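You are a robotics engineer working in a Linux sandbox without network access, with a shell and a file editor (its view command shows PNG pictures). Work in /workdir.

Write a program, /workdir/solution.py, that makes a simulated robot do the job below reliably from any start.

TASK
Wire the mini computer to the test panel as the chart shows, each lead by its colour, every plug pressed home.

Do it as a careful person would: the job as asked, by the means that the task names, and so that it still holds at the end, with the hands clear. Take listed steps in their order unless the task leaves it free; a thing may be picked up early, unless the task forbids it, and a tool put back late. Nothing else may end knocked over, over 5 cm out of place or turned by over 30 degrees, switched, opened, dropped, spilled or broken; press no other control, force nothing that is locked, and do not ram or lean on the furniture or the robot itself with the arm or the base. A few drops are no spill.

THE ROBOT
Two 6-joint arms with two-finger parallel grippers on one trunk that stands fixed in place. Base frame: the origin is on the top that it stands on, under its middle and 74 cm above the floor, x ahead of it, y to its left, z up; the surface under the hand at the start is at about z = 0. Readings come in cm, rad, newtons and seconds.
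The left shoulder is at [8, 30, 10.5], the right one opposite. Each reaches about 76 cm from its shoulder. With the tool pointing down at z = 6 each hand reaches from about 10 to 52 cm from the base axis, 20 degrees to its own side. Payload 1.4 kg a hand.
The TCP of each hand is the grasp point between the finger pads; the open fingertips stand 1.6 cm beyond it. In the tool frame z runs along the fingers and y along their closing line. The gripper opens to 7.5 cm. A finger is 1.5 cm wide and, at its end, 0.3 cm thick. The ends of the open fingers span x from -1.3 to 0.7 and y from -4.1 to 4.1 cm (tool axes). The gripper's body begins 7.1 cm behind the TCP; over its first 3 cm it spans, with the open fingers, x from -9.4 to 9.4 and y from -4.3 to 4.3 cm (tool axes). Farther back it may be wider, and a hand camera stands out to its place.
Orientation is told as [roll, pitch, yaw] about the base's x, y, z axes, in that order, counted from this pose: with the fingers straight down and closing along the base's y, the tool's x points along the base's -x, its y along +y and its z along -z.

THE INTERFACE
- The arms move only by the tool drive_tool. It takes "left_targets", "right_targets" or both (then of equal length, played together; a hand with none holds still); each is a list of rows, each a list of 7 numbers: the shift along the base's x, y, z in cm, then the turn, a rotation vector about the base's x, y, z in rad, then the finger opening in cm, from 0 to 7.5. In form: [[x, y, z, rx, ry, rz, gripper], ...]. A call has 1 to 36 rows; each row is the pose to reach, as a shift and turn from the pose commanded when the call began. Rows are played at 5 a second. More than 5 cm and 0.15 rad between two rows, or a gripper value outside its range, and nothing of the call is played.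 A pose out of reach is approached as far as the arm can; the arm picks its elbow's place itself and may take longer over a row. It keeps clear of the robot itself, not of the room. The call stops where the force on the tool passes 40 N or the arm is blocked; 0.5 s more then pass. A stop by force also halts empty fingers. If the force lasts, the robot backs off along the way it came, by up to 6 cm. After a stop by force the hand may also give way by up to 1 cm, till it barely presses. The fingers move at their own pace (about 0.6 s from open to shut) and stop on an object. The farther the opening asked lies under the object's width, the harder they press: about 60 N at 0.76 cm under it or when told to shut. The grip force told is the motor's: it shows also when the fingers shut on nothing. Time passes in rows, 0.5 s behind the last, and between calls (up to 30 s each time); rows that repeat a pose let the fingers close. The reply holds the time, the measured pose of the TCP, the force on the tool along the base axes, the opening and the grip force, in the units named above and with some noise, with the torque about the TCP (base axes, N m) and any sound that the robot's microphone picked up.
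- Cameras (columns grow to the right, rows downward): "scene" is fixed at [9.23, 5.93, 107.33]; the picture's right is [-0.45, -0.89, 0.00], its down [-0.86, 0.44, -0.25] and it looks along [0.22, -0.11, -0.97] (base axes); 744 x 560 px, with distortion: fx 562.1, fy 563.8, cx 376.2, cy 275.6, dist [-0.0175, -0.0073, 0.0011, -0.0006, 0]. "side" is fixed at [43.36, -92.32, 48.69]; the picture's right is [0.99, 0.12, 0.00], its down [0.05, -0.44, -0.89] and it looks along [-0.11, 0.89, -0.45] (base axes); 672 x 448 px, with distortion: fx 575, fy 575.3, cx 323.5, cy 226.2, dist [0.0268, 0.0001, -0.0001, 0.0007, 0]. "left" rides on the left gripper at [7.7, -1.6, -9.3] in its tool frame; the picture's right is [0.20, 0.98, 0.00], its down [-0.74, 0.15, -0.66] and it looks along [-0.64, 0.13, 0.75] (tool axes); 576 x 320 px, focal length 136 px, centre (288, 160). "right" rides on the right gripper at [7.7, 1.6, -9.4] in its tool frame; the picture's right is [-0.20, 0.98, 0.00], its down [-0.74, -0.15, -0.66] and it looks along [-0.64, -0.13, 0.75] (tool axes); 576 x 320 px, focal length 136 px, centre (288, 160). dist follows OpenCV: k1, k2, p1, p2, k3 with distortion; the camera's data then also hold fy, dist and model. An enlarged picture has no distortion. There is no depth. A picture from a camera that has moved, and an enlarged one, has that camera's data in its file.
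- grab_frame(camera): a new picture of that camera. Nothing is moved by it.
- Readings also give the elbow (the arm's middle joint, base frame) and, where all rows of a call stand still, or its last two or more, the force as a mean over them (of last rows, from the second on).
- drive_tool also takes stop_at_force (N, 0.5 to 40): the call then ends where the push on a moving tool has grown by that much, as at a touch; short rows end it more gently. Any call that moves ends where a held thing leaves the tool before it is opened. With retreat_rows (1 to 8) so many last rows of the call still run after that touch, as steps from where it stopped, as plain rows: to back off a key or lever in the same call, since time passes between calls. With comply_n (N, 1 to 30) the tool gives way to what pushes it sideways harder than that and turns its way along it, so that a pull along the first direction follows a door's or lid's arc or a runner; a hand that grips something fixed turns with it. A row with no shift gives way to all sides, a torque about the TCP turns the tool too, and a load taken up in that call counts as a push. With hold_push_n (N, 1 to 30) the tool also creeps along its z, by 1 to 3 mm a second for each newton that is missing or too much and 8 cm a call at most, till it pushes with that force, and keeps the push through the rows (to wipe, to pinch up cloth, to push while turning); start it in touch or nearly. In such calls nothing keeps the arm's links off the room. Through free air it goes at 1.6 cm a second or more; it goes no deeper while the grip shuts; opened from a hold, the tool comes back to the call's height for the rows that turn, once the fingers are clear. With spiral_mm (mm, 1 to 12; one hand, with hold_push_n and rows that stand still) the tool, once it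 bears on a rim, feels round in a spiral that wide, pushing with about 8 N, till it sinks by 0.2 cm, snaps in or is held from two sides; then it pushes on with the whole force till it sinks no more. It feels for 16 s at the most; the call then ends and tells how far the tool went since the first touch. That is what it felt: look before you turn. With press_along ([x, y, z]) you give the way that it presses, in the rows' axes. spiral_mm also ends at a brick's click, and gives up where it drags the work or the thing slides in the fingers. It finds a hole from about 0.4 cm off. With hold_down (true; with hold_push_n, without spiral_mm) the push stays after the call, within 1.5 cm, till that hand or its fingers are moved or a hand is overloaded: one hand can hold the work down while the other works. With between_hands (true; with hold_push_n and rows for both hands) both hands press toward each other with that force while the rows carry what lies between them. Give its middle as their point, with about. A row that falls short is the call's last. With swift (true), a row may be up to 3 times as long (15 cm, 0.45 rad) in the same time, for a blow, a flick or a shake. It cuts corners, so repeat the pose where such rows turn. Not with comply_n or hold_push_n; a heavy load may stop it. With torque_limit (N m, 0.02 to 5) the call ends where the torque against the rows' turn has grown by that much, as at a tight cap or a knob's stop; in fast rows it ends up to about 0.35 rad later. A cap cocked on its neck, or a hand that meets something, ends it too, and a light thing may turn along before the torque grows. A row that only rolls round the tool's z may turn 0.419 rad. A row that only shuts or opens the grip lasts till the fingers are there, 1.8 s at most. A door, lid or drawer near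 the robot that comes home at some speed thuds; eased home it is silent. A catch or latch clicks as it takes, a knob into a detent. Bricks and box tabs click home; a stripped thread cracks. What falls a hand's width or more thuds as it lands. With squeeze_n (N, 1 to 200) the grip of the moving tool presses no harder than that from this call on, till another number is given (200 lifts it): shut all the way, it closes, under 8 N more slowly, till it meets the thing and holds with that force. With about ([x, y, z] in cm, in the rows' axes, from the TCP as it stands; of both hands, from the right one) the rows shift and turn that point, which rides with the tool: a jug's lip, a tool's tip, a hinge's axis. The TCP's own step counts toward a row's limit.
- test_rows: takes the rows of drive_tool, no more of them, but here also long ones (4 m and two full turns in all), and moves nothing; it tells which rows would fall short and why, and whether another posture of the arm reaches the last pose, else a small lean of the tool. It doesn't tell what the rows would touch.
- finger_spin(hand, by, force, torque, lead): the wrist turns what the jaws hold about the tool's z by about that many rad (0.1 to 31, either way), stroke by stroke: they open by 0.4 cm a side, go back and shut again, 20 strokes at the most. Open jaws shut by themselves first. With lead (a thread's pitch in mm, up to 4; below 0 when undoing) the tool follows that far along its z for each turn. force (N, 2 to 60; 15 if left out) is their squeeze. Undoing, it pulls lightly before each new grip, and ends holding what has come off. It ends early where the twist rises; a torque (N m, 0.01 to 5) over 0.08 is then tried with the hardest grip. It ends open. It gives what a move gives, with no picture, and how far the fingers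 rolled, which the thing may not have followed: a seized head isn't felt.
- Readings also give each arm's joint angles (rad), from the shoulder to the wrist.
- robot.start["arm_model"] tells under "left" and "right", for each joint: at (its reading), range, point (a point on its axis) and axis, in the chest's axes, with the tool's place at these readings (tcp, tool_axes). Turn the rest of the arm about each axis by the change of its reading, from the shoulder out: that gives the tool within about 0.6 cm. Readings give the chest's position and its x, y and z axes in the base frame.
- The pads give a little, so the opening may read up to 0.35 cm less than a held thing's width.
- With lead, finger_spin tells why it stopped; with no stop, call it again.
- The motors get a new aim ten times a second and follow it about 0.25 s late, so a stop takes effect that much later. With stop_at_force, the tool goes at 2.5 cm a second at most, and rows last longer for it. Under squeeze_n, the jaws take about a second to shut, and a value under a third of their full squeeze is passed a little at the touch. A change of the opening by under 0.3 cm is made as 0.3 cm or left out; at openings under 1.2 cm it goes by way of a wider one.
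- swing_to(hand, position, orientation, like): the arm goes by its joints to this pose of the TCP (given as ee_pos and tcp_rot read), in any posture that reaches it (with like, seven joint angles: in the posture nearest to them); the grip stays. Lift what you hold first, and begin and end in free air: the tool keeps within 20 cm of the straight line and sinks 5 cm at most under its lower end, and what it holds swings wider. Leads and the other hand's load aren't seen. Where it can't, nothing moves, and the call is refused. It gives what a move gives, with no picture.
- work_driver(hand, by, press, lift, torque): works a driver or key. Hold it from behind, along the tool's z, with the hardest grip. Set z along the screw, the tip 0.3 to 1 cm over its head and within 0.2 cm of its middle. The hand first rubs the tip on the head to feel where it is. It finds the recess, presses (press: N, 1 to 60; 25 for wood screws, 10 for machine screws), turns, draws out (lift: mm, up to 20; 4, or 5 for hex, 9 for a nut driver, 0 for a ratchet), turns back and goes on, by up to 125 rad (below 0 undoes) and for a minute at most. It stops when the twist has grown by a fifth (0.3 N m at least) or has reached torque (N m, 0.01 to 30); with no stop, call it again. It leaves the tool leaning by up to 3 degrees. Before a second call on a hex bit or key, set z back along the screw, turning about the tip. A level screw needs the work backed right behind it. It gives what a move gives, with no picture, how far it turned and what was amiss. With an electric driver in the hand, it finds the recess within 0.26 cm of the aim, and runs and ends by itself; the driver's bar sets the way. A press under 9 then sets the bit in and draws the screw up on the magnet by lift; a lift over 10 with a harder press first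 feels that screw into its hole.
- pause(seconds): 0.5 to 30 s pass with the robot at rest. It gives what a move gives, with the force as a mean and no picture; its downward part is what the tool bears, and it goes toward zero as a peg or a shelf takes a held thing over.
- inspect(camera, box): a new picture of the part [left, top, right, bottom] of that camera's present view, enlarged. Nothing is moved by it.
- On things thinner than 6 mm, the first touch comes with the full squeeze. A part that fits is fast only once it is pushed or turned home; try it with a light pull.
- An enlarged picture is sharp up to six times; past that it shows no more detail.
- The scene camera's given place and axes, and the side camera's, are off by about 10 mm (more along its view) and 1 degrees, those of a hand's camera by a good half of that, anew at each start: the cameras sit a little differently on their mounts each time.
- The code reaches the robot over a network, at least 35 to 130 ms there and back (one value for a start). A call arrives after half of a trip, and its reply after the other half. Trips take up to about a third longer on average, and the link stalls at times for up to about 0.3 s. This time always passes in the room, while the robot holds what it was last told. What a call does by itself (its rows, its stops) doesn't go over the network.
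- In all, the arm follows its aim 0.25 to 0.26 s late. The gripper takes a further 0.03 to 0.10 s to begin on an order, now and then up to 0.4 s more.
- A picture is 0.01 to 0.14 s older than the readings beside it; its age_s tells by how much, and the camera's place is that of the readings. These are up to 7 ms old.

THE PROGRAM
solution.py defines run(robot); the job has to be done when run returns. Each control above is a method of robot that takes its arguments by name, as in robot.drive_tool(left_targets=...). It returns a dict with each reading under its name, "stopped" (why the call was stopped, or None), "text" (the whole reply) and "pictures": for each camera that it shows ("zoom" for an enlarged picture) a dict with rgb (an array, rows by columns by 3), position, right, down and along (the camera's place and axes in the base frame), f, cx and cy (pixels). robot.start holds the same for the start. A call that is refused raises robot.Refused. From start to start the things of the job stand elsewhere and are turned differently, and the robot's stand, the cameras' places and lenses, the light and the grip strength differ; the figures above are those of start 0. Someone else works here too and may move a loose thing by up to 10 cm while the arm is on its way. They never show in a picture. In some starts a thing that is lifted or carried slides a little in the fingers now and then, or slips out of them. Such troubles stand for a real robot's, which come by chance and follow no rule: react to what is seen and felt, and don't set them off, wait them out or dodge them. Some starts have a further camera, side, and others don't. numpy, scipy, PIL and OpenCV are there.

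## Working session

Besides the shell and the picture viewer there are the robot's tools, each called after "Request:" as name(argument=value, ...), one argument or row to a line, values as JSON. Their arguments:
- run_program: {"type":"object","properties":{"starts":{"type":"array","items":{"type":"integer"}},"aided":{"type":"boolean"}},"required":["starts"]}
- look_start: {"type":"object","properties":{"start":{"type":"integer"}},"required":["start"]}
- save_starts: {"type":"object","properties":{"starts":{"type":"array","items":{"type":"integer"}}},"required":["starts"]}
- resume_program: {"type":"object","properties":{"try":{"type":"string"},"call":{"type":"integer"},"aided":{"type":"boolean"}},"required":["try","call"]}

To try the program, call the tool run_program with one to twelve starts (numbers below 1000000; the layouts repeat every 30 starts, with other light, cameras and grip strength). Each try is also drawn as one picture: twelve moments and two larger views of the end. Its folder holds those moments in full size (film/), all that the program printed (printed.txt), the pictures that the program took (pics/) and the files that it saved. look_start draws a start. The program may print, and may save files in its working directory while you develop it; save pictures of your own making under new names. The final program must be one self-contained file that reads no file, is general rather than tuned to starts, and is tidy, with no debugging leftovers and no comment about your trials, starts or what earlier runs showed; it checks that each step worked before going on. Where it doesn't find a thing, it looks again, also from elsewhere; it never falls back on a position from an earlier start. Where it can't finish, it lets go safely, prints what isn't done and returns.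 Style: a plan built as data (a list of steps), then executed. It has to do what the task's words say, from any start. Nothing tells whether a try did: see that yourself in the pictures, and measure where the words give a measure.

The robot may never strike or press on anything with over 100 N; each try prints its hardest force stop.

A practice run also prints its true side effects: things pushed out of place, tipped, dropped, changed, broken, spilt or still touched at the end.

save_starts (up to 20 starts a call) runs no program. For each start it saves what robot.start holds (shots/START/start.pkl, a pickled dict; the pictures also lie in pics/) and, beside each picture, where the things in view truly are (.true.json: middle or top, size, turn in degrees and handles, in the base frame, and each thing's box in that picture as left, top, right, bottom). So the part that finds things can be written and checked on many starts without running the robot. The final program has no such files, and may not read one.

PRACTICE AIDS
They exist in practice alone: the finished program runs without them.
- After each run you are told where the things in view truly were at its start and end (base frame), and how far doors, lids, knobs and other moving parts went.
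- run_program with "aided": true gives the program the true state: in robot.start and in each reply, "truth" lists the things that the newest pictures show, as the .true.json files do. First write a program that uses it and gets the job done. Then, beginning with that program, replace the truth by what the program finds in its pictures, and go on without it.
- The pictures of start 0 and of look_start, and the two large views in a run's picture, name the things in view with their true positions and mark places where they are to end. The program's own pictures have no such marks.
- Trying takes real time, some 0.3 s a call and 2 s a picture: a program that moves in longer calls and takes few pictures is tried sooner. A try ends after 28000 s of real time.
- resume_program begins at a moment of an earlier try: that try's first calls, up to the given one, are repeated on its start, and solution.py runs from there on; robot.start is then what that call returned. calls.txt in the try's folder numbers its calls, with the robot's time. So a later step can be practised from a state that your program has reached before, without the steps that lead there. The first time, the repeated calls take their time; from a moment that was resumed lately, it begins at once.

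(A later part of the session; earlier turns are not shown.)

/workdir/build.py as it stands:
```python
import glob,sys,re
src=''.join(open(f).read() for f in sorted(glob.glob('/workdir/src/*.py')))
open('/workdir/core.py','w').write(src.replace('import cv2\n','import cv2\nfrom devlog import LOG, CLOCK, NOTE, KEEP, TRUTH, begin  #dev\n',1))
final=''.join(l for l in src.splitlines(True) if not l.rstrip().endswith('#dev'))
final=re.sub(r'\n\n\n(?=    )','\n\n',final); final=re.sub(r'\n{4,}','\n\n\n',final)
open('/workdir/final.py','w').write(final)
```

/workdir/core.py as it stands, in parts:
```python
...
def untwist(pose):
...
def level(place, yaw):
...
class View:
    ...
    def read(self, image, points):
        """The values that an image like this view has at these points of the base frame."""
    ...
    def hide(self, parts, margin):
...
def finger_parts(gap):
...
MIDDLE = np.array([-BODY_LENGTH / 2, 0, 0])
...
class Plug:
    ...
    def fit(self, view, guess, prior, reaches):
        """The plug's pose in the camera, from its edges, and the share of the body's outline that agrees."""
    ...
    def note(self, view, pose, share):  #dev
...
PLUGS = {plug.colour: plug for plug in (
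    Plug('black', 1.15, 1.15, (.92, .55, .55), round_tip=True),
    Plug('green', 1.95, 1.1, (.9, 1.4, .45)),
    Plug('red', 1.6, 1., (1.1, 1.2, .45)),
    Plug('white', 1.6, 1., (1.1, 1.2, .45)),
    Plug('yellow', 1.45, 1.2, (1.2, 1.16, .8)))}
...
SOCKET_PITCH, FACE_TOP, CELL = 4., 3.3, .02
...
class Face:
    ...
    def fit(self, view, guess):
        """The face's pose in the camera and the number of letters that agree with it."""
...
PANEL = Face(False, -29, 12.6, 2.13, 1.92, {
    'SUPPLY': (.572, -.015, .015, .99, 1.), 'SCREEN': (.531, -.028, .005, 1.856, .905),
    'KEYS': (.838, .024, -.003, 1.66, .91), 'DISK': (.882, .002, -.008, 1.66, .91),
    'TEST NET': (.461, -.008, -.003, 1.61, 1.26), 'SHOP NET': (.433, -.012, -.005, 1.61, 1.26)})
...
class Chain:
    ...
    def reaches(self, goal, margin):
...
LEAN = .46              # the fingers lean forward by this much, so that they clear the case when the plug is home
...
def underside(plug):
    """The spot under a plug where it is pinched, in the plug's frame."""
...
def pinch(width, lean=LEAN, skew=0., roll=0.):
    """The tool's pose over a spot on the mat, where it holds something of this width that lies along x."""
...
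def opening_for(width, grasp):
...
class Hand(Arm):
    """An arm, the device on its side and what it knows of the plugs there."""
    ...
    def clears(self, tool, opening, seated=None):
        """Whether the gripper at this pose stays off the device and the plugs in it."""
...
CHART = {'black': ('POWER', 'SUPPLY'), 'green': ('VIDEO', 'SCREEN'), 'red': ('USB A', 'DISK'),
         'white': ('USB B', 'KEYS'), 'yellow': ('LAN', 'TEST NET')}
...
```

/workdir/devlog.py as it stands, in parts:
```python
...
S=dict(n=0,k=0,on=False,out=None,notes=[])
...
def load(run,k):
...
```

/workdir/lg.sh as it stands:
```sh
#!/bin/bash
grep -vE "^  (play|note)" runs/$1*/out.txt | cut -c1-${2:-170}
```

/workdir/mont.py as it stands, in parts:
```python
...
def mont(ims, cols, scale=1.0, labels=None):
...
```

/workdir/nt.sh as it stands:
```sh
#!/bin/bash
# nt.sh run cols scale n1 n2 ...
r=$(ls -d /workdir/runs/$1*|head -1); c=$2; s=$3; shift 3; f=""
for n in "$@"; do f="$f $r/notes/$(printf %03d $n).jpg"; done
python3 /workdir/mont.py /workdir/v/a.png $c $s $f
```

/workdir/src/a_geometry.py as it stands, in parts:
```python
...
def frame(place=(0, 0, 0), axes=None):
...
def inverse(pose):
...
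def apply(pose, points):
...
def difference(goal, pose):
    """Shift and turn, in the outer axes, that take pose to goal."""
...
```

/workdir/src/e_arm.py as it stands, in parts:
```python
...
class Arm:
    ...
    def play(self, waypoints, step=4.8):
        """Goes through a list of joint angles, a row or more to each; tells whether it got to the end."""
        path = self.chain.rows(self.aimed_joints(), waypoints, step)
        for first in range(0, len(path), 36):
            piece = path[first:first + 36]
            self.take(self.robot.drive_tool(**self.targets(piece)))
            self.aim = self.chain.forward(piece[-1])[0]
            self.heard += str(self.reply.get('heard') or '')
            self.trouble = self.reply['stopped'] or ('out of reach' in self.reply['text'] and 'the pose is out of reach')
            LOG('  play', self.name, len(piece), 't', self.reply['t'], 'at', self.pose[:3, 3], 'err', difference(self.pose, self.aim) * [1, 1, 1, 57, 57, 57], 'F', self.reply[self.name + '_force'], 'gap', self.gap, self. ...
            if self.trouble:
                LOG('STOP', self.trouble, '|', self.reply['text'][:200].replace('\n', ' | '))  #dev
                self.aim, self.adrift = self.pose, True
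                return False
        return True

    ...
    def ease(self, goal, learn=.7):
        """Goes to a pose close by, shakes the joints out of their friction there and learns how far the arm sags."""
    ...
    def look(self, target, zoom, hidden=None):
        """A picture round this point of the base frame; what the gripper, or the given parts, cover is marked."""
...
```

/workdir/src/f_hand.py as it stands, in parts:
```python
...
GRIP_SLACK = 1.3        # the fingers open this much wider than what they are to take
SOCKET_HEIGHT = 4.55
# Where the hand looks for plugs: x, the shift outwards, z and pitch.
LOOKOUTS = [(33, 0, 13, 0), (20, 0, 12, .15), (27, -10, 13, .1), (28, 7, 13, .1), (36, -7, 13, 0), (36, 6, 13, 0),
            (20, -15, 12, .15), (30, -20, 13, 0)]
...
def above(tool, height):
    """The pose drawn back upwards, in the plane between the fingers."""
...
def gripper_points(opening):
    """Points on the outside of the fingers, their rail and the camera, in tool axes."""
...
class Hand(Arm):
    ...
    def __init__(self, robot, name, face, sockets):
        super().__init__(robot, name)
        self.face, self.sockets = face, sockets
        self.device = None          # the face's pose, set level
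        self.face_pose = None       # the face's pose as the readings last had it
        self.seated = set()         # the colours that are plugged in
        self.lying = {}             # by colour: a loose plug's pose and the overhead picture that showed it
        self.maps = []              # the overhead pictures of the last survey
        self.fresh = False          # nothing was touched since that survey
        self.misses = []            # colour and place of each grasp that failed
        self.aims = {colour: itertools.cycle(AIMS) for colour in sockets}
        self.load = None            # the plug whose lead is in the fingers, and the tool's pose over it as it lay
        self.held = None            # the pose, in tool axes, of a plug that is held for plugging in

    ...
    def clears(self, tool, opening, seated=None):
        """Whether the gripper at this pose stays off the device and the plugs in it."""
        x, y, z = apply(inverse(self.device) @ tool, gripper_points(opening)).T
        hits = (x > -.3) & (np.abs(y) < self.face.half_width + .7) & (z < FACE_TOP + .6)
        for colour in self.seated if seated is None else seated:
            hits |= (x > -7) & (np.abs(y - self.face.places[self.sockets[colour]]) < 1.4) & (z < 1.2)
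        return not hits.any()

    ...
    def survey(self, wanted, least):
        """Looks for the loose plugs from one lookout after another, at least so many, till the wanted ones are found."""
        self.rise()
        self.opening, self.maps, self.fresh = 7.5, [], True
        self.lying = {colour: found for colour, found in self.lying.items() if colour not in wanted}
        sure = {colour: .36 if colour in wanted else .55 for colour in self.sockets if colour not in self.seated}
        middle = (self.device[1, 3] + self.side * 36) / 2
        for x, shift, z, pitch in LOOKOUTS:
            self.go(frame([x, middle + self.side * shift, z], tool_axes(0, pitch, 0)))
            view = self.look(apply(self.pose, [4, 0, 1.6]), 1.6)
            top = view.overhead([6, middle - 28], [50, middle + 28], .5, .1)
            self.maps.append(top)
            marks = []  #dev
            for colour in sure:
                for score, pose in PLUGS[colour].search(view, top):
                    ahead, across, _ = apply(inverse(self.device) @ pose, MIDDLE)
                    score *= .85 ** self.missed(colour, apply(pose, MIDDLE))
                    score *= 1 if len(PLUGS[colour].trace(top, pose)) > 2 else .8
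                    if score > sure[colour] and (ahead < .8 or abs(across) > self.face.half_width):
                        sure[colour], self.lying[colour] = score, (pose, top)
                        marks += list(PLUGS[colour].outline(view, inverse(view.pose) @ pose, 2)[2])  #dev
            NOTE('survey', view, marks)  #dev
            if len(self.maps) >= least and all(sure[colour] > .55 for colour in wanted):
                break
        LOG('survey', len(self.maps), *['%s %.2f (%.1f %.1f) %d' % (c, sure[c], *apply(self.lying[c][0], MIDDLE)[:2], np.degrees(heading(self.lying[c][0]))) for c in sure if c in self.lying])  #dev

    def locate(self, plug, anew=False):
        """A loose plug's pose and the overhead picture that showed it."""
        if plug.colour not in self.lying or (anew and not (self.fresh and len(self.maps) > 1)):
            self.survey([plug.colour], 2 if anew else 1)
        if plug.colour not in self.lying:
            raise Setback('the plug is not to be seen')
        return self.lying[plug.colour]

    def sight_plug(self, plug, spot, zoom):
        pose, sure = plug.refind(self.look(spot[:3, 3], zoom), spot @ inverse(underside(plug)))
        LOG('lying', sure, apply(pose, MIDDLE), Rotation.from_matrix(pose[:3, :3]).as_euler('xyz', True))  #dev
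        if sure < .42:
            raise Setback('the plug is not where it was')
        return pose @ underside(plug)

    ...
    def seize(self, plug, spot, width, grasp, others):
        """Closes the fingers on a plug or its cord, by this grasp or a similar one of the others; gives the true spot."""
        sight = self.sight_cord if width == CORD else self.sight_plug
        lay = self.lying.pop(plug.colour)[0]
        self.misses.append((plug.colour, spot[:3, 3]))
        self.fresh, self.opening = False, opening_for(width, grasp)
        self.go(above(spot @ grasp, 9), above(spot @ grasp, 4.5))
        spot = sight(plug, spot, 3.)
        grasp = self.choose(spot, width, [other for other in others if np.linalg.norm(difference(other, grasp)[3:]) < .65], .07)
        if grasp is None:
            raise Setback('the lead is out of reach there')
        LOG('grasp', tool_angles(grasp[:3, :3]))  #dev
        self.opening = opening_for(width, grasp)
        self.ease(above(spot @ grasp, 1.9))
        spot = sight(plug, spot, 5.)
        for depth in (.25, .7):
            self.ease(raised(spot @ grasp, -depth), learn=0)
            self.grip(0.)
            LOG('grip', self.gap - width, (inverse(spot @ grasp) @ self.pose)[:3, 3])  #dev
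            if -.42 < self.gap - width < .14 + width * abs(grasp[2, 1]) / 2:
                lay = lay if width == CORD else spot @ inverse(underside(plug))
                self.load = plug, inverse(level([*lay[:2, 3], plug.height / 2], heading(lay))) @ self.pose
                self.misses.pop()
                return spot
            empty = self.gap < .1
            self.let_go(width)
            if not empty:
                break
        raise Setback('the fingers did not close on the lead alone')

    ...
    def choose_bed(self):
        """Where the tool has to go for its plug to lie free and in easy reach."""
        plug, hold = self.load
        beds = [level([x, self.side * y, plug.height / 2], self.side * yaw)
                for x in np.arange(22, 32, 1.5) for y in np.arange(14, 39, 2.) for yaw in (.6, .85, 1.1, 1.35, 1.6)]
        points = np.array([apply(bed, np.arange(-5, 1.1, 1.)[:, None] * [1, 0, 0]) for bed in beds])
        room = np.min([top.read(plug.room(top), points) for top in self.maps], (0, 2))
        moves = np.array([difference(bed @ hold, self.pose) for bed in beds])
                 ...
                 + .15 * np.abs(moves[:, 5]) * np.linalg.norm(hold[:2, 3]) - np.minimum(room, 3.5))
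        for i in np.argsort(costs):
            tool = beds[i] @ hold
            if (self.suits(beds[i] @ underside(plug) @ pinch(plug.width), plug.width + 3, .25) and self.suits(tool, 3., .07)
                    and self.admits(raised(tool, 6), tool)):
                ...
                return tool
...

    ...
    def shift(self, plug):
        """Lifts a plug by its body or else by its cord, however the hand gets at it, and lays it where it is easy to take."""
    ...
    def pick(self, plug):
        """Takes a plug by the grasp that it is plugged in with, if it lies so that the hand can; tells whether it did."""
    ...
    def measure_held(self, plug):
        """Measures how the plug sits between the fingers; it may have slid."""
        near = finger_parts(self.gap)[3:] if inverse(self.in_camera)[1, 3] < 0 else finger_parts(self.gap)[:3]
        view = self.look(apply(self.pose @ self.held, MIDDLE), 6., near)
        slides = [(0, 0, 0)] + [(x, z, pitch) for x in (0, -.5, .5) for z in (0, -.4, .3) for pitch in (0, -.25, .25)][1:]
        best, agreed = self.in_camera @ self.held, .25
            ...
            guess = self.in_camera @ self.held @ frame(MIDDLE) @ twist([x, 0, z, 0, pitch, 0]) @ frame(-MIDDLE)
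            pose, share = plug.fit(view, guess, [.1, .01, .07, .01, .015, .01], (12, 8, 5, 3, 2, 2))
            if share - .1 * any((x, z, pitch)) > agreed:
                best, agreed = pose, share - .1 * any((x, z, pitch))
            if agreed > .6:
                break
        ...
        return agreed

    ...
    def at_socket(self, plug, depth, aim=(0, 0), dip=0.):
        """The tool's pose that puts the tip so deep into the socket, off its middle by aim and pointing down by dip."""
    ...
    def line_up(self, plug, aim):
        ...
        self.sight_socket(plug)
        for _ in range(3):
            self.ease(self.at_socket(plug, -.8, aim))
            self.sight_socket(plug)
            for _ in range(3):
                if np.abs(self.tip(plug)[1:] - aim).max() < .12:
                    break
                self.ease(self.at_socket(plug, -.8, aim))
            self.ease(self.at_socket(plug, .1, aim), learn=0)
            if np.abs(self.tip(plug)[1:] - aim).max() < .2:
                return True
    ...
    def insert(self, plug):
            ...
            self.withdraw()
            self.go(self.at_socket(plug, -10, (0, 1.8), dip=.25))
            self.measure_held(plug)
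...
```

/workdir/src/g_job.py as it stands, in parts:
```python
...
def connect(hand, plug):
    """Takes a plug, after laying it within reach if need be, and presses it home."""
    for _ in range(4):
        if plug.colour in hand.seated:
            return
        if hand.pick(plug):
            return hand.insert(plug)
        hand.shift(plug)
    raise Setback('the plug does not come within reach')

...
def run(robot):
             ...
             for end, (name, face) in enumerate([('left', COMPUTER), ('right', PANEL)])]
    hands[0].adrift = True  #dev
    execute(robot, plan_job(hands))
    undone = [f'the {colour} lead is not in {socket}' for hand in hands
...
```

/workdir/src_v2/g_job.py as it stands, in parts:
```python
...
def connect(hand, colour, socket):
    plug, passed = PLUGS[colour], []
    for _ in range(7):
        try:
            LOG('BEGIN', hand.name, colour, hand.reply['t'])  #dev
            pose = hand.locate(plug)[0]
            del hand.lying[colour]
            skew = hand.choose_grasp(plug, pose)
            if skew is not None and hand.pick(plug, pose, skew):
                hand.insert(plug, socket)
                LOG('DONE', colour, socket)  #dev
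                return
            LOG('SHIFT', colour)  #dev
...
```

```bash
cd /workdir; python3 - <<'E'
p='src/f_hand.py'; s=open(p).read()
s=s.replace('''        """Whether the gripper at this pose stays off the device and the plugs in it."""
        x, y, z = apply(inverse(self.device) @ tool, gripper_points(opening)).T
        hits = (x > -.3) & (np.abs(y) < self.face.half_width + .7) & (z < FACE_TOP + .6)
''','''        """Whether the gripper at this pose stays off the device, the plugs in it and what stands beyond its outer end."""
        points = gripper_points(opening)
        x, y, z = apply(inverse(self.device) @ tool, points).T
        hits = (x > -.3) & (np.abs(y) < self.face.half_width + .7) & (z < FACE_TOP + .6)
        if self.side > 0:
            hits |= y > WALL
        else:
            hits |= (y < PARTS) & (points[:, 2] < -5) & (z + SOCKET_HEIGHT < np.clip(x + 24, 0, 7))
''')
s=s.replace("SOCKET_HEIGHT = 4.55\n","SOCKET_HEIGHT = 4.55\nWALL, PARTS = 33, -18   # how far it is from the computer's middle to the wall, and from the panel's to the spare parts\n")
s=s.replace('''        self.ease(above(spot @ grasp, 1.9))
        spot = sight(plug, spot, 5.)
''','''        for _ in range(3):
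            self.ease(above(spot @ grasp, 1.9))
            if np.linalg.norm(difference(above(spot @ grasp, 1.9), self.pose)[:3]) < .45:
                break
        spot = sight(plug, spot, 5.)
''')
s=s.replace('''        for i in np.argsort(costs):
            tool = beds[i] @ hold
''','''        slack = frame([0, -self.side * max(0, np.linalg.norm(hold[:2, 3]) - 7) / 2, 0])
        for i in np.argsort(costs):
            tool = slack @ beds[i] @ hold
''')
open(p,'w').write(s)
E
python3 build.py; python3 t5.py | grep -oE "[a-z]{2}\([-0-9,]+\) i(-1|[3-9]|[12][0-9]) \S+" | tr '\n' '|'; cat solution.py
```

```text
rr(12,-37) i14 -.5,3.1,0|rl(15,31) i7 -.5,3.1,0|br(12,-32) i9 -.5,3.1,0|rr(14,-34) i10 -.5,3.1,0|rl(17,43) i4 -.5,0,.2|wr(39,-31) i14 0,3.1,0|rr(12,-27) i4 -.5,3.1,0|rr(13,-28) i6 -.5,3.1,0|rl(13,30) i8 -.5,3.1,0|gr(39,-25) i8 0,3.1,0|rl(14,27) i4 -.5,3.1,0|wl(39,14) i16 0,3.1,.2|rr(15,-28) i4 -.5,3.1,0|wl(39,19) i14 0,3.1,0|br(16,-32) i6 -.5,3.1,0|rl(13,26) i3 -.5,3.1,0|import sys; sys.path.insert(0,'/workdir')
from core import run
```

Request:
run_program(
  starts=[0],
)

```text
start 0: the program ran to its end; ended at 587 s after 360 calls; force stops 0; side effects: none; picture: runs/021_start0/film.png
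truly, at the start (base frame, cm): black test lead middle [31.4, -11.6, 0.3]; black lead plug middle [27.5, 20.1, 0.6], turned 0.0 degrees; black lead plug middle [35.6, -43.4, 0.6], turned -173.0 degrees; green test lead middle [29.7, -3.6, 0.3]; green lead plug middle [33.8, 28.4, 0.6], turned -5.0 degrees; green lead plug middle [26.5, -35.6, 0.6], turned 174.0 degrees; red test lead middle [16.7, -7.5, 0.2]; red lead plug middle [14.5, 24.8, 0.5], turned 4.0 degrees; red lead plug middle [19.0, -39.9, 0.5], turned -176.0 degrees; white test lead middle [33.6, -1.3, 0.3]; white lead plug middle [29.3, 30.7, 0.5], turned 3.0 degrees; white lead plug middle [37.9, -33.3, 0.5], turned -172.0 degrees; yellow test lead middle [22.2, -9.9, 0.3]; yellow lead plug middle [21.7, 22.6, 0.6], turned 1.0 degrees; yellow lead plug middle [22.7, -42.4, 0.6], turned -179.0 degrees; spacer middle [20.8, -52.3, 1.7], turned -90.0 degrees
truly, at the end (base frame, cm): black test lead middle [26.5, 0.2, 1.6]; black lead plug middle [38.9, 23.0, 4.5], turned -90.0 degrees; black lead plug middle [38.9, -20.0, 4.5], turned -89.0 degrees; green test lead middle [26.5, -1.7, 1.5]; green lead plug middle [38.9, 19.0, 4.5], turned -90.0 degrees; green lead plug middle [38.9, -24.0, 4.5], turned -90.0 degrees; red test lead middle [27.1, -8.6, 2.1]; red lead plug middle [39.0, 15.0, 4.5], turned -89.0 degrees; red lead plug middle [39.0, -32.0, 4.5], turned -90.0 degrees; white test lead middle [26.1, -5.6, 1.6]; white lead plug middle [39.0, 11.1, 4.6], turned -91.0 degrees; white lead plug middle [39.0, -28.0, 4.6], turned -90.0 degrees; yellow test lead middle [26.1, -14.0, 1.7]; yellow lead plug middle [39.0, 7.0, 4.5], turned -90.0 degrees; yellow lead plug middle [39.1, -36.0, 4.6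], turned -89.0 degrees; thumb nut middle [25.2, -52.3, 1.6], turned 180.0 degrees
All ten plugs are home.
```

```bash
cd /workdir; ./lg.sh 021 190; grep -E "^  play" runs/021*/out.txt | sed -n '1,4p;100,112p' | cut -c1-190
```

```text
STEP left measure the fingers 0.0 wall 0/1
RESYNC 4.6 [ 0.2  -0.3  -0.01 -0.02 -0.01  0.02] None
fingers 0.843 [114.59 139.97 150.61]
STEP left find the sockets 7.8 wall 7/1
face 21 [40.8  15.79  4.32  0.02 -0.01  0.02] [40.71 15.56  4.55  0.    0.    0.02]
STEP left stand clear 11.5 wall 14/4
STEP right measure the fingers 0.0 wall 17/4
fingers 0.882 [125.87 139.63 145.91]
STEP right find the sockets 24.7 wall 27/5
face 31 [ 40.86 -29.34   4.68   0.05  -0.03  -0.  ] [ 40.53 -29.92   4.55   0.     0.    -0.  ]
STEP right stand clear 28.4 wall 34/8
STEP left find the plugs 16.6 wall 37/8
survey 2 black 0.78 (27.3 20.4) 89 green 0.75 (33.2 28.7) 83 red 0.82 (14.2 25.2) 89 white 0.81 (28.8 30.9) 89 yellow 0.74 (21.3 22.8) 89
STEP left make room at the red plug 37.4 wall 45/11
STEP left make room at the yellow plug 37.4 wall 45/11
STEP left make room at the black plug 37.4 wall 45/11
STEP left make room at the white plug 37.4 wall 45/11
STEP left make room at the green plug 37.4 wall 45/11
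STEP left plug in the leads 37.4 wall 45/11
STEP left plug the white lead into USB B 37.4 wall 45/12
lying 0.832 [29.17 31.    0.64] [ 1.6  -0.71 93.29]
grasp [ 0.   -0.46  0.  ]
lying 0.52 [29.11 30.9   0.61] [ 1.99 -1.44 93.1 ]
grip -0.12 [ 0.07 -0.15 -0.  ]
held 0.75 [ 0.05  0.   -0.11  0.29 -0.34  0.35]
sight 11
sight 12
tip [-0.9   0.18 -0.2   0.42  0.31  0.01]
tip [-0.8   0.06  0.01  0.22 -0.01 -0.09]
tip [ 0.    0.04 -0.08  0.12  0.22 -0.03]
tip [ 0.07  0.07 -0.07  0.02  0.11  0.04]
tip [ 0.98 -0.12 -0.07 -0.54 -1.36  0.35]
DONE white snap
STEP left plug the green lead into VIDEO 79.0 wall 123/13
lying 0.86 [33.8  28.65  0.77] [-0.08  0.3  86.15]
grasp [ 0.   -0.46  0.  ]
lying 0.886 [33.78 28.78  0.51] [ 1.15 -1.7  86.12]
grip -0.06 [ 0.02 -0.13 -0.13]
held 0.752 [-0.04  0.02  0.01  0.59  0.35  0.43]
sight 9
sight 8
tip [-0.87  0.18 -0.03  0.11  0.2   0.41]
tip [-0.81  0.01 -0.08  0.02  0.03 -0.07]
tip [-0.1   0.01 -0.02 -0.08  0.37 -0.24]
tip [-0.04 -0.07 -0.04 -0.08  0.2  -0.35]
STOP stopped in row 13 (left hand): the arm was blocked; the commanded pose is now the measured one | t: 113.5 | left_ee_pos: [37.9, 19.25, 5.42] | left_tcp_rot: [0.007, -0.495, 0.01] | left
tip [ 0.87  0.04  0.01 -0.09 -1.28  0.3 ]
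DONE green snap
RESYNC 117.7 [ 0.36  0.05 -0.23 -0.   -0.   -0.  ] None
STEP left plug the yellow lead into LAN 117.7 wall 194/13
lying 0.897 [21.85 23.03  0.73] [ 1.4  -1.59 90.74]
grasp [ 0.   -0.46 -0.45]
lying 0.908 [21.79 22.97  0.77] [ 0.36 -1.5  90.93]
grip -0.12 [ 0.02 -0.06  0.04]
held 0.689 [ 0.07 -0.01 -0.01  0.95 -1.1   0.26]
sight 11
sight 8
tip [-0.82  0.32 -0.37  0.62  0.5   0.15]
tip [-0.84  0.05 -0.06  0.2   0.13 -0.  ]
tip [ 0.01  0.02 -0.01  0.09  0.3  -0.05]
tip [ 0.02 -0.06  0.   -0.01  0.3  -0.1 ]
tip [ 1.02 -0.07  0.03 -0.5  -1.28  0.65]
DONE yellow snap
STEP left plug the black lead into POWER 155.9 wall 258/15
lying 0.796 [27.83 21.33  0.27] [-7.47 -3.01 88.58]
grasp [-0.   -0.46 -0.3 ]
lying 0.823 [27.59 20.51  0.75] [ 0.59  1.28 88.08]
grip -0.08 [-0.17 -0.15  0.21]
held 0.398 [ 0.04 -0.02  0.01  0.17 -1.48  0.37]
sight 9
sight 7
tip [-0.96  0.2  -0.12  0.08  0.29  0.17]
tip [-0.72 -0.01  0.01  0.17 -0.01  0.13]
tip [-0.32  0.11 -0.26  0.19  0.95 -0.17]
sight 7
tip [-0.87  0.03 -0.    0.06  0.06  0.11]
tip [-0.28  0.02  0.02 -0.05  0.53 -0.03]
tip [-0.25  0.01  0.02 -0.15  0.47 -0.08]
STOP stopped in row 12 (left hand): the arm was blocked; the commanded pose is now the measured one | t: 195.9 | left_ee_pos: [37.99, 23.25, 5.33] | left_tcp_rot: [0.01, -0.476, 0.011] | lef
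tip [ 0.63  0.02  0.04 -0.27 -1.12  0.3 ]
DONE black snap
RESYNC 200.2 [ 0.19  0.1  -0.25 -0.   -0.    0.  ] None
STEP left plug the red lead into USB A 200.2 wall 365/17
survey 2 red 0.84 (14.2 25.2) 89
SHIFT red 1 6.216
cord 0.936 [15.37 20.69  0.  ] 95.157
grasp [0.   0.46 3.14]
cord 0.931 [15.31 20.69  0.  ] 95.157
grip -0.32 [ 0.27 -0.07 -0.48]
bed [22.8  22.62  0.5 ] 63.025 6.079
laid 0.22
survey 2 red 0.84 (22.2 22.3) 59
lying 0.908 [22.91 22.43  0.51] [ 1.42 -0.94 60.44]
grasp [ 0.   -0.46  0.  ]
lying 0.905 [22.85 22.33  0.58] [ 1.73 -0.95 60.44]
grip -0.12 [-0.07 -0.07  0.02]
held 0.7 [ 0.08  0.02 -0.1   0.16 -0.22  0.62]
sight 10
sight 11
tip [-0.84  0.25 -0.06  0.24 -0.27  0.09]
tip [-0.8   0.02 -0.   -0.07 -0.04  0.02]
tip [ 0.02  0.   -0.01  0.13  0.12  0.06]
tip [ 0.06  0.06 -0.08  0.24  0.12  0.12]
STOP stopped in row 13 (left hand): the arm was blocked; the commanded pose is now the measured one | t: 263.4 | left_ee_pos: [38.14, 15.28, 5.56] | left_tcp_rot: [0.012, -0.504, 0.014] | le
tip [ 1.13  0.04 -0.04 -0.23 -1.62  0.88]
DONE red snap
RESYNC 267.7 [ 0.34  0.01 -0.31 -0.   -0.    0.01] None
STEP left plug in the leads that are left 267.7 wall 478/19
STEP left stand clear 267.7 wall 478/19
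STEP right find the plugs 33.0 wall 480/19
survey 2 black 0.72 (34.3 -33.8) -81 green 0.73 (26.5 -34.9) -96 red 0.80 (18.7 -37.7) -83 white 0.61 (38.2 -32.5) -90 yellow 0.76 (22.9 -40.1) -96
STEP right make room at the red plug 275.1 wall 491/24
STEP right make room at the yellow plug 275.1 wall 491/24
STEP right make room at the green plug 275.1 wall 491/24
STEP right make room at the black plug 275.1 wall 491/24
STEP right make room at the white plug 275.1 wall 491/24
SHIFT white 0 3.324
lying 0.729 [ 38.26 -32.69   1.15] [  1.47   4.57 -89.88]
grasp [0.32 0.   0.  ]
lying 0.676 [ 38.21 -33.06   1.1 ] [  1.92   3.08 -90.34]
grip -0.08 [ 0.19  0.12 -0.28]
bed [ 31.05 -32.45   0.5 ] -91.673 2.417
laid 1.52
survey 1 black 0.73 (34.3 -33.7) -81 green 0.68 (26.7 -34.6) -96 red 0.55 (18.7 -37.7) -83 white 0.78 (31.4 -32.7) -111 yellow 0.74 (23.0 -39.9) -96
STEP right plug in the leads 301.0 wall 542/27
STEP right plug the black lead into SUPPLY 301.0 wall 542/27
lying 0.804 [ 34.27 -33.57   0.62] [  0.56   4.01 -79.77]
grasp [ 0.   -0.46  0.  ]
lying 0.826 [ 34.21 -33.67   0.71] [  0.19   4.21 -79.79]
grip -0.04 [ 0.11 -0.05  0.2 ]
held 0.331 [ 0.39 -0.05 -0.26 -0.24  0.94 -1.88]
sight 10
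sight 7
tip [-0.86 -0.13 -0.24 -0.04 -0.41 -0.02]
tip [-0.8  -0.04  0.03 -0.01 -0.37 -0.07]
tip [-0.14 -0.13 -0.08 -0.16  0.55  0.09]
tip [-0.1  -0.01 -0.07 -0.01  0.45  0.29]
STOP stopped in row 12 (right hand): the arm was blocked; the commanded pose is now the measured one | t: 337.4 | left_ee_pos: [26.23, 32.07, 12.85] | left_tcp_rot: [0.007, 0.0, 0.008] | lef
tip [ 0.76 -0.16  0.05  0.04 -1.12 -0.35]
DONE black snap
RESYNC 341.7 [ 0.13 -0.08 -0.41 -0.   -0.    0.  ] None
STEP right plug the green lead into SCREEN 341.7 wall 643/29
lying 0.783 [ 26.46 -35.33   0.03] [ -0.92   0.86 -97.33]
grasp [ 0.   -0.46  0.  ]
lying 0.751 [ 26.56 -35.07   0.4 ] [  0.44   2.87 -97.08]
grip -0.06 [-0.1   0.06  0.01]
held 0.872 [ 0.31  0.01 -0.03  0.17 -0.05 -0.13]
sight 15
sight 14
tip [-0.9  -0.01 -0.23 -0.17  0.33 -0.1 ]
tip [-0.79  0.06 -0.01  0.06  0.13 -0.13]
tip [-0.15 -0.03  0.04  0.02  0.32  0.18]
tip [-0.03 -0.01  0.01  0.17  0.2   0.15]
STOP stopped in row 12 (right hand): the arm was blocked; the commanded pose is now the measured one | t: 376.8 | left_ee_pos: [26.22, 32.07, 12.85] | left_tcp_rot: [0.007, 0.0, 0.008] | lef
tip [ 0.82 -0.04  0.07  0.33 -1.3  -0.07]
DONE green snap
RESYNC 381.1 [ 0.32  0.   -0.18  0.   -0.01  0.  ] None
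STEP right plug the white lead into KEYS 381.1 wall 739/30
survey 2 red 0.80 (18.7 -37.7) -83 white 0.75 (31.1 -35.7) -90 yellow 0.74 (22.9 -39.9) -96
SHIFT white 0 7.641
lying 0.652 [ 31.44 -36.04   0.91] [  0.18   4.71 -86.89]
grasp [0. 0. 0.]
lying 0.677 [ 31.33 -36.23   0.8 ] [  0.66   1.85 -86.29]
grip -0.08 [0.   0.04 0.06]
bed [ 31.05 -34.45   0.5 ] -91.673 7.501
laid 1.52
survey 1 red 0.55 (18.7 -37.7) -83 white 0.75 (31.4 -34.6) -90 yellow 0.75 (23.0 -39.9) -96
lying 0.788 [ 31.44 -34.78   0.42] [ -0.04   3.41 -90.11]
grasp [ 0.   -0.46  0.  ]
lying 0.577 [ 31.4  -35.02   0.37] [  0.18   2.87 -89.93]
grip -0.12 [ 0.01  0.22 -0.05]
held 0.71 [ 0.39  0.01 -0.02 -0.5  -0.98  0.02]
sight 21
sight 22
tip [-0.86 -0.03 -0.13  0.03  0.09 -0.08]
tip [-0.82  0.03 -0.   -0.04 -0.09 -0.05]
tip [0.03 0.01 0.03 0.12 0.14 0.02]
tip [ 0.12  0.08  0.05  0.27 -0.08  0.21]
STOP stopped in row 12 (right hand): the arm was blocked; the commanded pose is now the measured one | t: 444.7 | left_ee_pos: [26.23, 32.09, 12.86] | left_tcp_rot: [0.007, 0.0, 0.008] | lef
tip [ 1.1   0.03  0.17  0.32 -1.86  0.12]
DONE white snap
RESYNC 449.1 [ 0.08  0.03 -0.32 -0.   -0.    0.  ] None
STEP right plug the red lead into DISK 449.1 wall 882/35
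survey 2 red 0.80 (18.6 -37.7) -90 yellow 0.72 (22.9 -40.0) -96
SHIFT red 0 2.212
lying 0.792 [ 19.16 -38.37   0.58] [ -0.18   2.36 -86.95]
grasp [-0.18  0.    0.  ]
lying 0.879 [ 19.06 -38.42   0.61] [  0.29   2.02 -86.84]
grip -0.05 [-0.13  0.16 -0.26]
bed [ 27.66 -36.49   0.5 ] -77.349 3.518
laid 1.52
survey 1 red 0.83 (28.1 -36.1) -75 yellow 0.75 (23.1 -39.9) -90
lying 0.861 [ 28.09 -36.57   0.29] [  0.93   1.98 -72.14]
grasp [ 0.   -0.46  0.  ]
lying 0.894 [ 28.01 -36.84   0.36] [  0.8    1.69 -72.  ]
grip -0.12 [-0.15  0.31 -0.09]
held 0.696 [ 0.2  -0.   -0.04  0.46 -0.42  0.44]
sight 15
sight 16
tip [-0.86  0.16 -0.1   0.05 -0.04  0.11]
tip [-0.76  0.    0.   -0.07 -0.01  0.14]
tip [ 0.06 -0.06 -0.03  0.03  0.09 -0.1 ]
tip [ 0.22 -0.04  0.01  0.02 -0.31  0.03]
STOP stopped in row 12 (right hand): the arm was blocked; the commanded pose is now the measured one | t: 511.5 | left_ee_pos: [26.23, 32.09, 12.86] | left_tcp_rot: [0.007, 0.0, 0.008] | lef
tip [ 1.2   0.05  0.05  0.14 -2.01  0.23]
DONE red snap
RESYNC 515.8 [ 0.23 -0.03 -0.29 -0.   -0.   -0.  ] None
STEP right plug the yellow lead into TEST NET 515.8 wall 995/38
lying 0.856 [ 23.05 -40.86   0.57] [  1.29   2.34 -93.81]
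grasp [ 0.   -0.46  0.  ]
lying 0.849 [ 23.05 -41.05   0.6 ] [  0.24   1.85 -93.68]
grip -0.12 [-0.02  0.28 -0.05]
held 0.852 [ 0.19 -0.02 -0.03 -0.86  0.01 -0.94]
sight 11
sight 9
tip [-0.71  0.07 -0.09  0.02  0.34  0.63]
tip [-0.19 -0.02 -0.14  0.05  0.43 -0.23]
tip [-0.19 -0.03 -0.13  0.15  0.43 -0.29]
STOP stopped in row 12 (right hand): the arm was blocked; the commanded pose is now the measured one | t: 548.2 | left_ee_pos: [26.24, 32.1, 12.86] | left_tcp_rot: [0.007, -0.002, 0.01] | le
tip [-0.06  0.09 -0.09  0.2   0.26 -0.15]
RESYNC 552.5 [ 0.05  0.3  -0.29  0.01 -0.01 -0.  ] None
held 0.864 [ 0.03  0.01 -0.02 -1.12  0.2   0.38]
sight 10
sight 9
tip [-0.78  0.1  -0.07  0.05  0.26  0.34]
tip [-0.08  0.04 -0.08  0.1   0.49 -0.06]
tip [0.12 0.06 0.03 0.09 0.1  0.07]
STOP stopped in row 12 (right hand): the arm was blocked; the commanded pose is now the measured one | t: 566.7 | left_ee_pos: [26.24, 32.11, 12.86] | left_tcp_rot: [0.007, -0.002, 0.01] | l
tip [ 1.18  0.13  0.22  0.01 -1.99  0.57]
DONE yellow snap
RESYNC 571.0 [ 0.32  0.15 -0.21  0.   -0.01 -0.  ] None
STEP right plug in the leads that are left 571.0 wall 1090/40
STEP right stand clear 571.0 wall 1090/40
STEP right check the plugs 572.8 wall 1093/40
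face 32 [ 40.88 -29.25   4.71   0.04  -0.03   0.  ] [ 40.53 -29.79   4.55   0.     0.     0.  ]
check black 0.683 [-0.01 -0.05 -0.  ]
check green 0.814 [ 0.01 -0.    0.03]
check red 0.684 [ 0.02 -0.01  0.03]
check white 1.0 [-0.04  0.02 -0.  ]
check yellow 0.974 [-0.04 -0.02  0.03]
STEP right plug in the leads that are still loose 574.4 wall 1099/44
STEP right stand clear 574.4 wall 1099/44
STEP left check the plugs 269.9 wall 1103/44
face 21 [40.71 15.6   4.28  0.02 -0.01  0.01] [40.61 15.37  4.55  0.    0.    0.01]
check black 0.514 [-0.14 -0.02 -0.01]
check green 0.925 [-0.07 -0.03  0.01]
check red 1.0 [-0.08 -0.04  0.01]
check white 1.0 [-0.04  0.   -0.  ]
check yellow 0.791 [-0.02  0.01  0.02]
STEP left plug in the leads that are still loose 581.6 wall 1109/47
STEP left stand clear 581.6 wall 1109/47
  play left 16 t 3.8 at [24.2  21.68 10.99] err [ 0.2  -0.32 -0.01 -1.34 -0.5   1.34] F [1.3, 0.0, 1.5] gap 7.51  wall 3/1
  play left 4 t 6.0 at [24.19 21.7  10.99] err [ 0.19 -0.3  -0.01 -1.26 -0.36  1.08] F [1.4, 0.0, 0.7] gap 7.51  wall 4/1
  play left 4 t 7.8 at [24.2  21.71 11.  ] err [ 0.2  -0.29  0.   -1.14 -0.38  0.95] F [1.2, 0.9, 1.1] gap 2.0  wall 7/1
  play left 14 t 11.5 at [32.22 16.   16.97] err [-0.78 -0.   -1.03  0.92  2.44 -1.36] F [-0.2, -0.2, -1.4] gap 7.51  wall 10/1
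  play left 11 t 256.7 at [36.95 15.25  5.62] err [-0.24  0.04 -0.21  0.24  0.52  0.06] F [-0.2, -0.4, -0.5] gap 1.48  wall 458/19
  play left 11 t 259.5 at [36.99 15.26  5.57] err [-0.12  0.06 -0.25  0.21  0.28 -0.07] F [-0.8, 0.2, -0.9] gap 1.48  wall 463/19
  play left 1 t 260.2 at [36.99 15.3   5.55] err [-0.16  0.09 -0.22  0.11  0.5   0.1 ] F [0.7, -0.2, -0.1] gap 1.48  wall 465/19
  play left 19 t 263.4 at [38.14 15.28  5.56] err [ 0.99  0.03 -0.19 -0.34 -1.66  0.83] F [0.1, -1.0, -2.5] gap 1.48 snap wall 472/19
  play left 1 t 264.2 at [38.02 15.26  5.49] err [-0.28  0.02 -0.28  0.1   0.68 -0.13] F [-1.2, 1.2, -2.0] gap 1.48  wall 473/19
  play left 4 t 265.8 at [38.05 15.28  5.5 ] err [-0.25  0.04 -0.27  0.2   0.56  0.04] F [-0.6, 0.4, -1.2] gap 2.77  wall 476/19
  play left 3 t 266.9 at [36.91 15.12 11.54] err [ 0.61 -0.12 -0.23 -0.57 -0.76  0.39] F [-0.4, 0.8, -1.2] gap 2.77  wall 477/19
  play left 8 t 269.9 at [26.43 32.07 12.78] err [ 0.43  0.07 -0.22  0.69 -0.22  0.63] F [2.0, -1.2, 0.1] gap 2.77  wall 480/19
  play right 4 t 271.2 at [ 32.84 -32.87  13.03] err [-0.16  0.09  0.03 -0.4  -0.63 -0.52] F [-3.1, 0.6, -1.5] gap 7.51  wall 481/19
  play right 5 t 275.1 at [ 20.59 -32.82  12.09] err [ 0.59  0.14  0.09  0.05 -0.91 -0.52] F [2.4, 1.6, 0.6] gap 7.51  wall 487/22
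  play right 17 t 282.1 at [ 36.39 -32.28   6.61] err [ 0.11 -0.28  0.57 -0.97  0.   -0.01] F [-0.1, -0.1, 2.2] gap 2.92  wall 498/24
  play right 13 t 285.6 at [ 37.07 -32.45   4.21] err [-0.01 -0.13 -0.02 -0.38  0.72 -0.48] F [0.2, -0.4, 0.2] gap 2.92  wall 504/25
  play right 13 t 289.0 at [ 37.54 -32.55   2.55] err [-0.12  0.02  0.4  -0.08  0.52 -0.3 ] F [-0.7, 0.0, 2.9] gap 2.92  wall 509/25
```

```bash
cd /workdir; grep -E "note .* plug (black|white)" runs/021*/out.txt | cut -c1-40 | awk '{printf "%s | ", $0} END{print ""}'
```

```text
  note 4 plug white 1.00 keep 8 |   note 5 plug white 0.98 keep 9 |   note 6 plug white 0.75 keep 10 |   note 19 plug black 0.68 keep 23 |   note 20 plug black 0.76 keep 24 |   note 21 plug black 0.40 keep 25 |   note 40 plug white 0.88 keep 42 |   note 41 plug white 0.86 keep 43 |   note 43 plug black 0.84 keep 45 |   note 44 plug black 0.73 keep 46 |   note 45 plug black 0.33 keep 47 |   note 56 plug white 0.87 keep 57 |   note 57 plug white 0.87 keep 58 |   note 59 plug white 0.97 keep 60 |   note 60 plug white 0.94 keep 61 |   note 61 plug white 0.71 keep 62 |   note 84 plug black 0.68 keep 83 |   note 87 plug white 1.00 keep 83 |   note 90 plug black 0.51 keep 84 |   note 93 plug white 1.00 keep 84 | 
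```

```bash
cd /workdir; ./nt.sh 021 3 0.85 5 60 41 21 45 19 84 90 57
```

```text
(no output)
```

View /workdir/v/a.png

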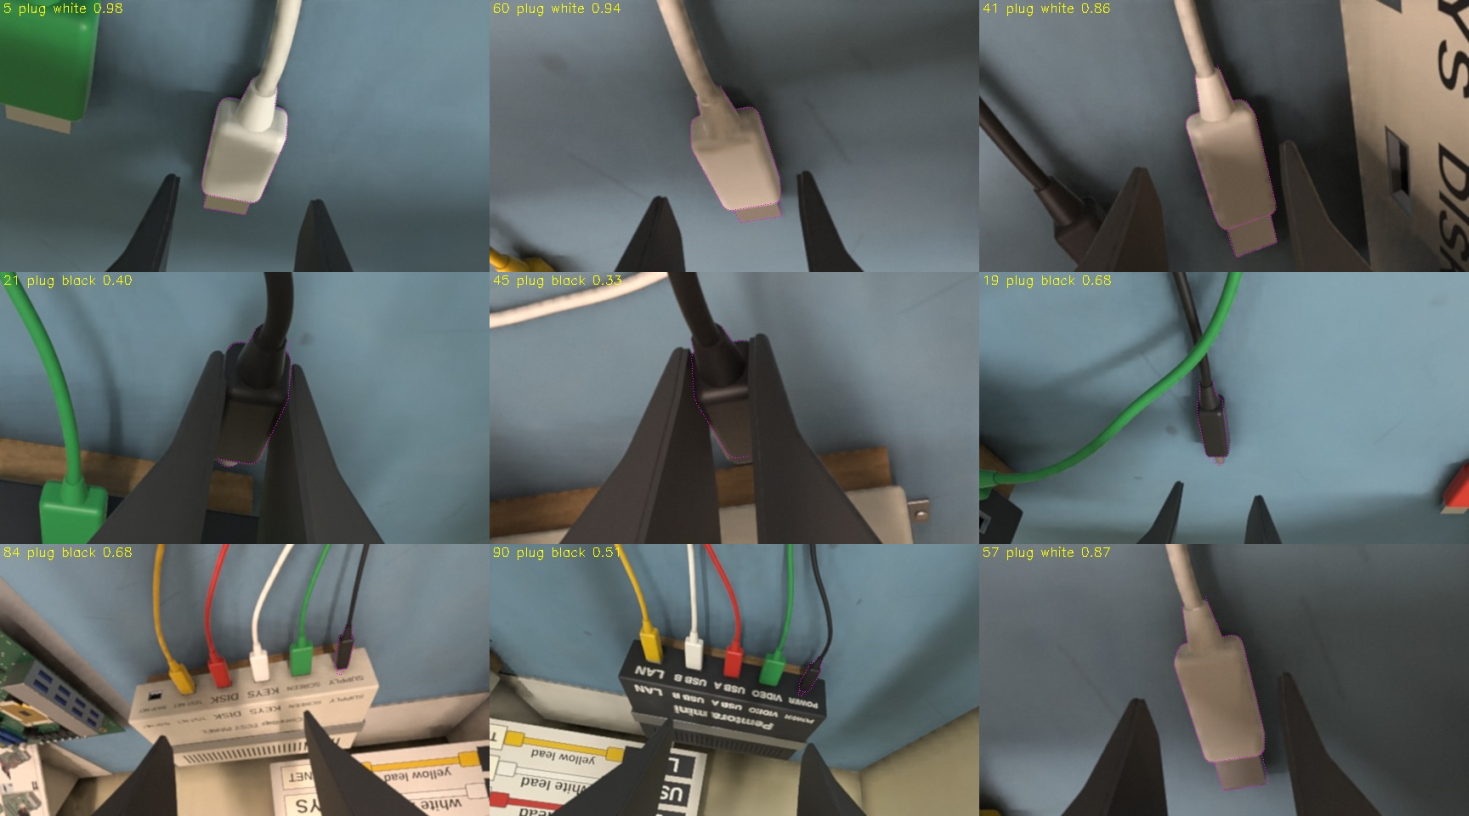

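```bash
cd /workdir; python3 - <<'E'
import pickle,numpy as np,devlog,cv2
from core import *
from mont import mont
class R:
    def __init__(s,st): s.start=st
st=pickle.load(open('shots/0/start.pkl','rb'))
H=Hand(R(st),'right',PANEL,{c:s[1] for c,s in CHART.items()}); H.device=level([40.53,-29.92,4.55],0); H.seated={'black','green'}; plug=PLUGS['white']
for p,y in (((31.4,-32.7),-111),((31.1,-35.7),-90)):
    spot=level([*p,.5],np.radians(y))@frame(-MIDDLE)@underside(plug)
    for k in (0,.15,-.15,.3,-.3,.45,-.45):
        g=pinch(1.6,LEAN,k); t=spot@g; print(p,k,H.clears(t,opening_for(1.6,g)),H.chain.reaches(t,.1))
plug=PLUGS['black']
for k in (25,47):
    V=devlog.load('021',k); ic=V.d['in_camera']; held=inverse(underside(plug)@pinch(1.15))
    for both in (0,1):
        if both: V.hide([apply(ic,p) for p in finger_parts(V.d['gap'])],2)
        for dx,dz in ((0,0),(.3,0),(0,-.2),(-.3,0),(0,.2)):
            pose,share=plug.fit(V,ic@held@frame([dx,0,dz]),[.1,.01,.07,.01,.015,.01],(12,8,5,3,2,2)); print(k,both,round(share,2),untwist(inverse(ic@held)@pose)*[1,1,1,57,57,57])
        plug.note(V,pose,share)
cv2.imwrite('v/a.png',mont([cv2.resize((255*(i[20:260,170:410]/255)**.6).astype(np.uint8),None,fx=1.6,fy=1.6) for i in devlog.S['notes']],4,1))
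E
```

```text
(31.4, -32.7) 0 False False
(31.4, -32.7) 0.15 False True
(31.4, -32.7) -0.15 False False
(31.4, -32.7) 0.3 False True
(31.4, -32.7) -0.3 False False
(31.4, -32.7) 0.45 False True
(31.4, -32.7) -0.45 False False
(31.1, -35.7) 0 False True
(31.1, -35.7) 0.15 True True
(31.1, -35.7) -0.15 False True
(31.1, -35.7) 0.3 True True
(31.1, -35.7) -0.3 False True
(31.1, -35.7) 0.45 True True
(31.1, -35.7) -0.45 False False
25 0 0.35 [-0.13 -0.01  0.07  0.32 -1.23  0.46]
25 0 0.35 [-0.08  0.    0.05  0.42 -1.5   0.45]
25 0 0.37 [-0.12 -0.01  0.06  0.08 -1.4   0.32]
25 0 0.39 [-0.2  -0.02  0.09  0.16 -1.03  0.35]
25 0 0.4 [-0.18 -0.01  0.09  0.15 -1.04  0.42]
25 1 0.6 [-0.14 -0.01  0.07  0.3  -1.22  0.41]
25 1 0.58 [-0.1  -0.    0.06  0.25 -1.45  0.36]
25 1 0.58 [-0.13 -0.01  0.07  0.23 -1.36  0.33]
25 1 0.63 [-0.2  -0.02  0.1   0.27 -1.02  0.36]
25 1 0.62 [-0.19 -0.01  0.09  0.29 -1.08  0.36]
47 0 0.34 [ 0.36 -0.06 -0.01 -0.27  1.04 -2.08]
47 0 0.3 [ 0.43 -0.05 -0.01 -0.38  0.12 -1.69]
47 0 0.42 [ 0.4  -0.05 -0.04 -0.24  0.94 -1.87]
47 0 0.1 [-0.36  0.02  0.03 -0.19 -0.27  0.66]
47 0 0.34 [ 0.28 -0.04  0.11 -0.57 -0.28 -1.97]
47 1 0.63 [ 0.26 -0.02  0.14  0.05 -1.2  -1.29]
47 1 0.63 [ 0.31 -0.03  0.13  0.09 -1.54 -1.21]
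47 1 0.65 [ 0.4  -0.05 -0.03 -0.2   0.8  -1.8 ]
47 1 0.26 [-0.09  0.01  0.03 -0.06  0.28  0.13]
47 1 0.65 [ 0.23 -0.02  0.15  0.02 -1.08 -1.29]
```

View /workdir/v/a.png

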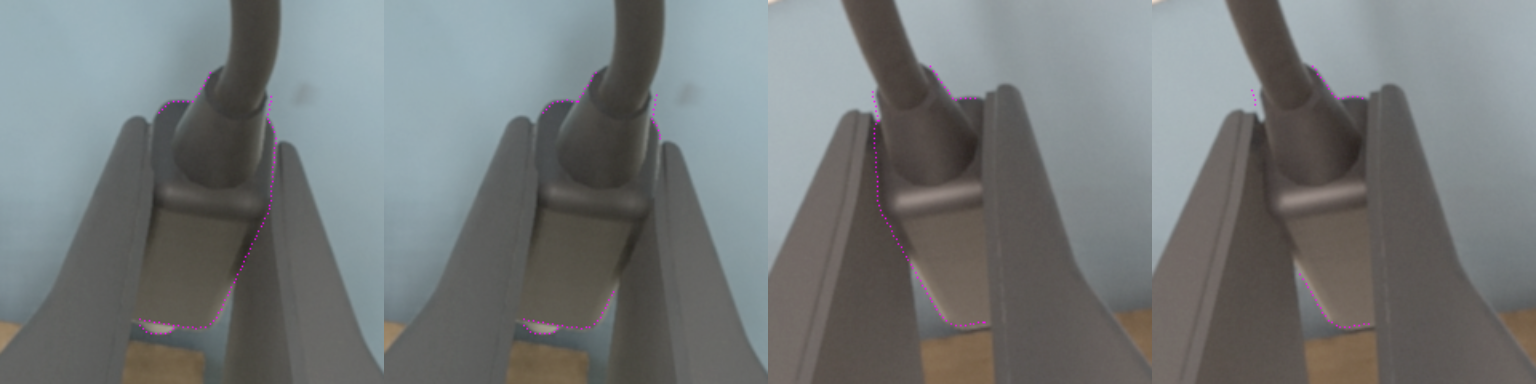

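```bash
cd /workdir; python3 - <<'E'
p='src/f_hand.py'; s=open(p).read()
s=s.replace("hits |= (x > -7) &","hits |= (x > -5.5) &")
s=s.replace('''        near = finger_parts(self.gap)[3:] if inverse(self.in_camera)[1, 3] < 0 else finger_parts(self.gap)[:3]
        view = self.look(apply(self.pose @ self.held, MIDDLE), 6., near)
''','''        fingers = finger_parts(self.gap)
        near = fingers[3:] if inverse(self.in_camera)[1, 3] < 0 else fingers[:3]
        view = self.look(apply(self.pose @ self.held, MIDDLE), 6., fingers if plug.colour == 'black' else near)
''')
s=s.replace("[.1, .01, .07, .01, .015, .01]","[.1, .01, .04, .01, .015, .01]").replace("if agreed > .6:","if agreed > .5:")
s=s.replace("self.at_socket(plug, -10, (0, 1.8), dip=.25)","self.at_socket(plug, -10.5, (0, 1.8), dip=.36)")
s=s.replace("if sure < .42:","if sure < .34:").replace("aim).max() < .2:","aim).max() < .17:")
s=s.replace('''    def locate(self, plug, anew=False):
        """A loose plug's pose and the overhead picture that showed it."""
        if plug.colour not in self.lying or (anew and not (self.fresh and len(self.maps) > 1)):
            self.survey([plug.colour], 2 if anew else 1)
''','''    def locate(self, plug, anew=False):
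        """A loose plug's pose and the overhead picture that showed it."""
        if plug.colour not in self.lying or (anew and not self.fresh):
            self.survey([plug.colour], 2 if anew else 1)
''')
s=s.replace("        self.opening, self.maps, self.fresh = 7.5, [], True\n","        self.opening, self.maps = 7.5, []\n")
s=s.replace("""                break
        LOG('survey'""","""                break
        self.fresh = len(self.maps) > 1
        LOG('survey'""")
s=s.replace("# nothing was touched since that survey","# that survey covered the mat, and nothing was touched since")
open(p,'w').write(s)
p='src/g_job.py'; s=open(p).read()
s=s.replace('''    for _ in range(4):
        if plug.colour in hand.seated:
            return
        if hand.pick(plug):
            return hand.insert(plug)
        hand.shift(plug)
''','''    for _ in range(7):
        if plug.colour in hand.seated:
            return
        if hand.pick(plug):
            return hand.insert(plug)
        if hand.fresh:
            hand.shift(plug)
        else:
            hand.locate(plug, anew=True)
''').replace("    hands[0].adrift = True  #dev\n","")
open(p,'w').write(s)
p='src/e_arm.py'; s=open(p).read()
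s=s.replace("self.aim, self.adrift = self.pose, True","self.aim, self.adrift = self.pose, 'now the measured one' not in str(self.trouble)")
s=s.replace("LOG('STOP', self.trouble, '|', self.reply['text'][:200].replace('\\n', ' | '))","LOG('STOP', self.trouble if self.reply['stopped'] else self.reply['text'][:200].replace('\\n', ' | '))")
open(p,'w').write(s)
E
python3 build.py; cat > sm.sh <<'E'
#!/bin/bash
# short summary of a run
grep -vE "^  (play|note)|^tip|^sight|^grasp|^lying|^cord|^face|^RESYNC|make room|stand clear|the leads|arm was blocked|^check" runs/$1*/out.txt | sed -E 's/ +/ /g; s/^STEP (left|right) plug the ([a-z]+) lead into [A-Z ]+/\n\1 \2 /; s/ wall.*//' | cut -c1-${2:-150} | awk '{ if ($0=="") printf "\n"; else printf "%s | ", $0} END{print ""}'
E
chmod +x sm.sh
```

```text
(no output)
```

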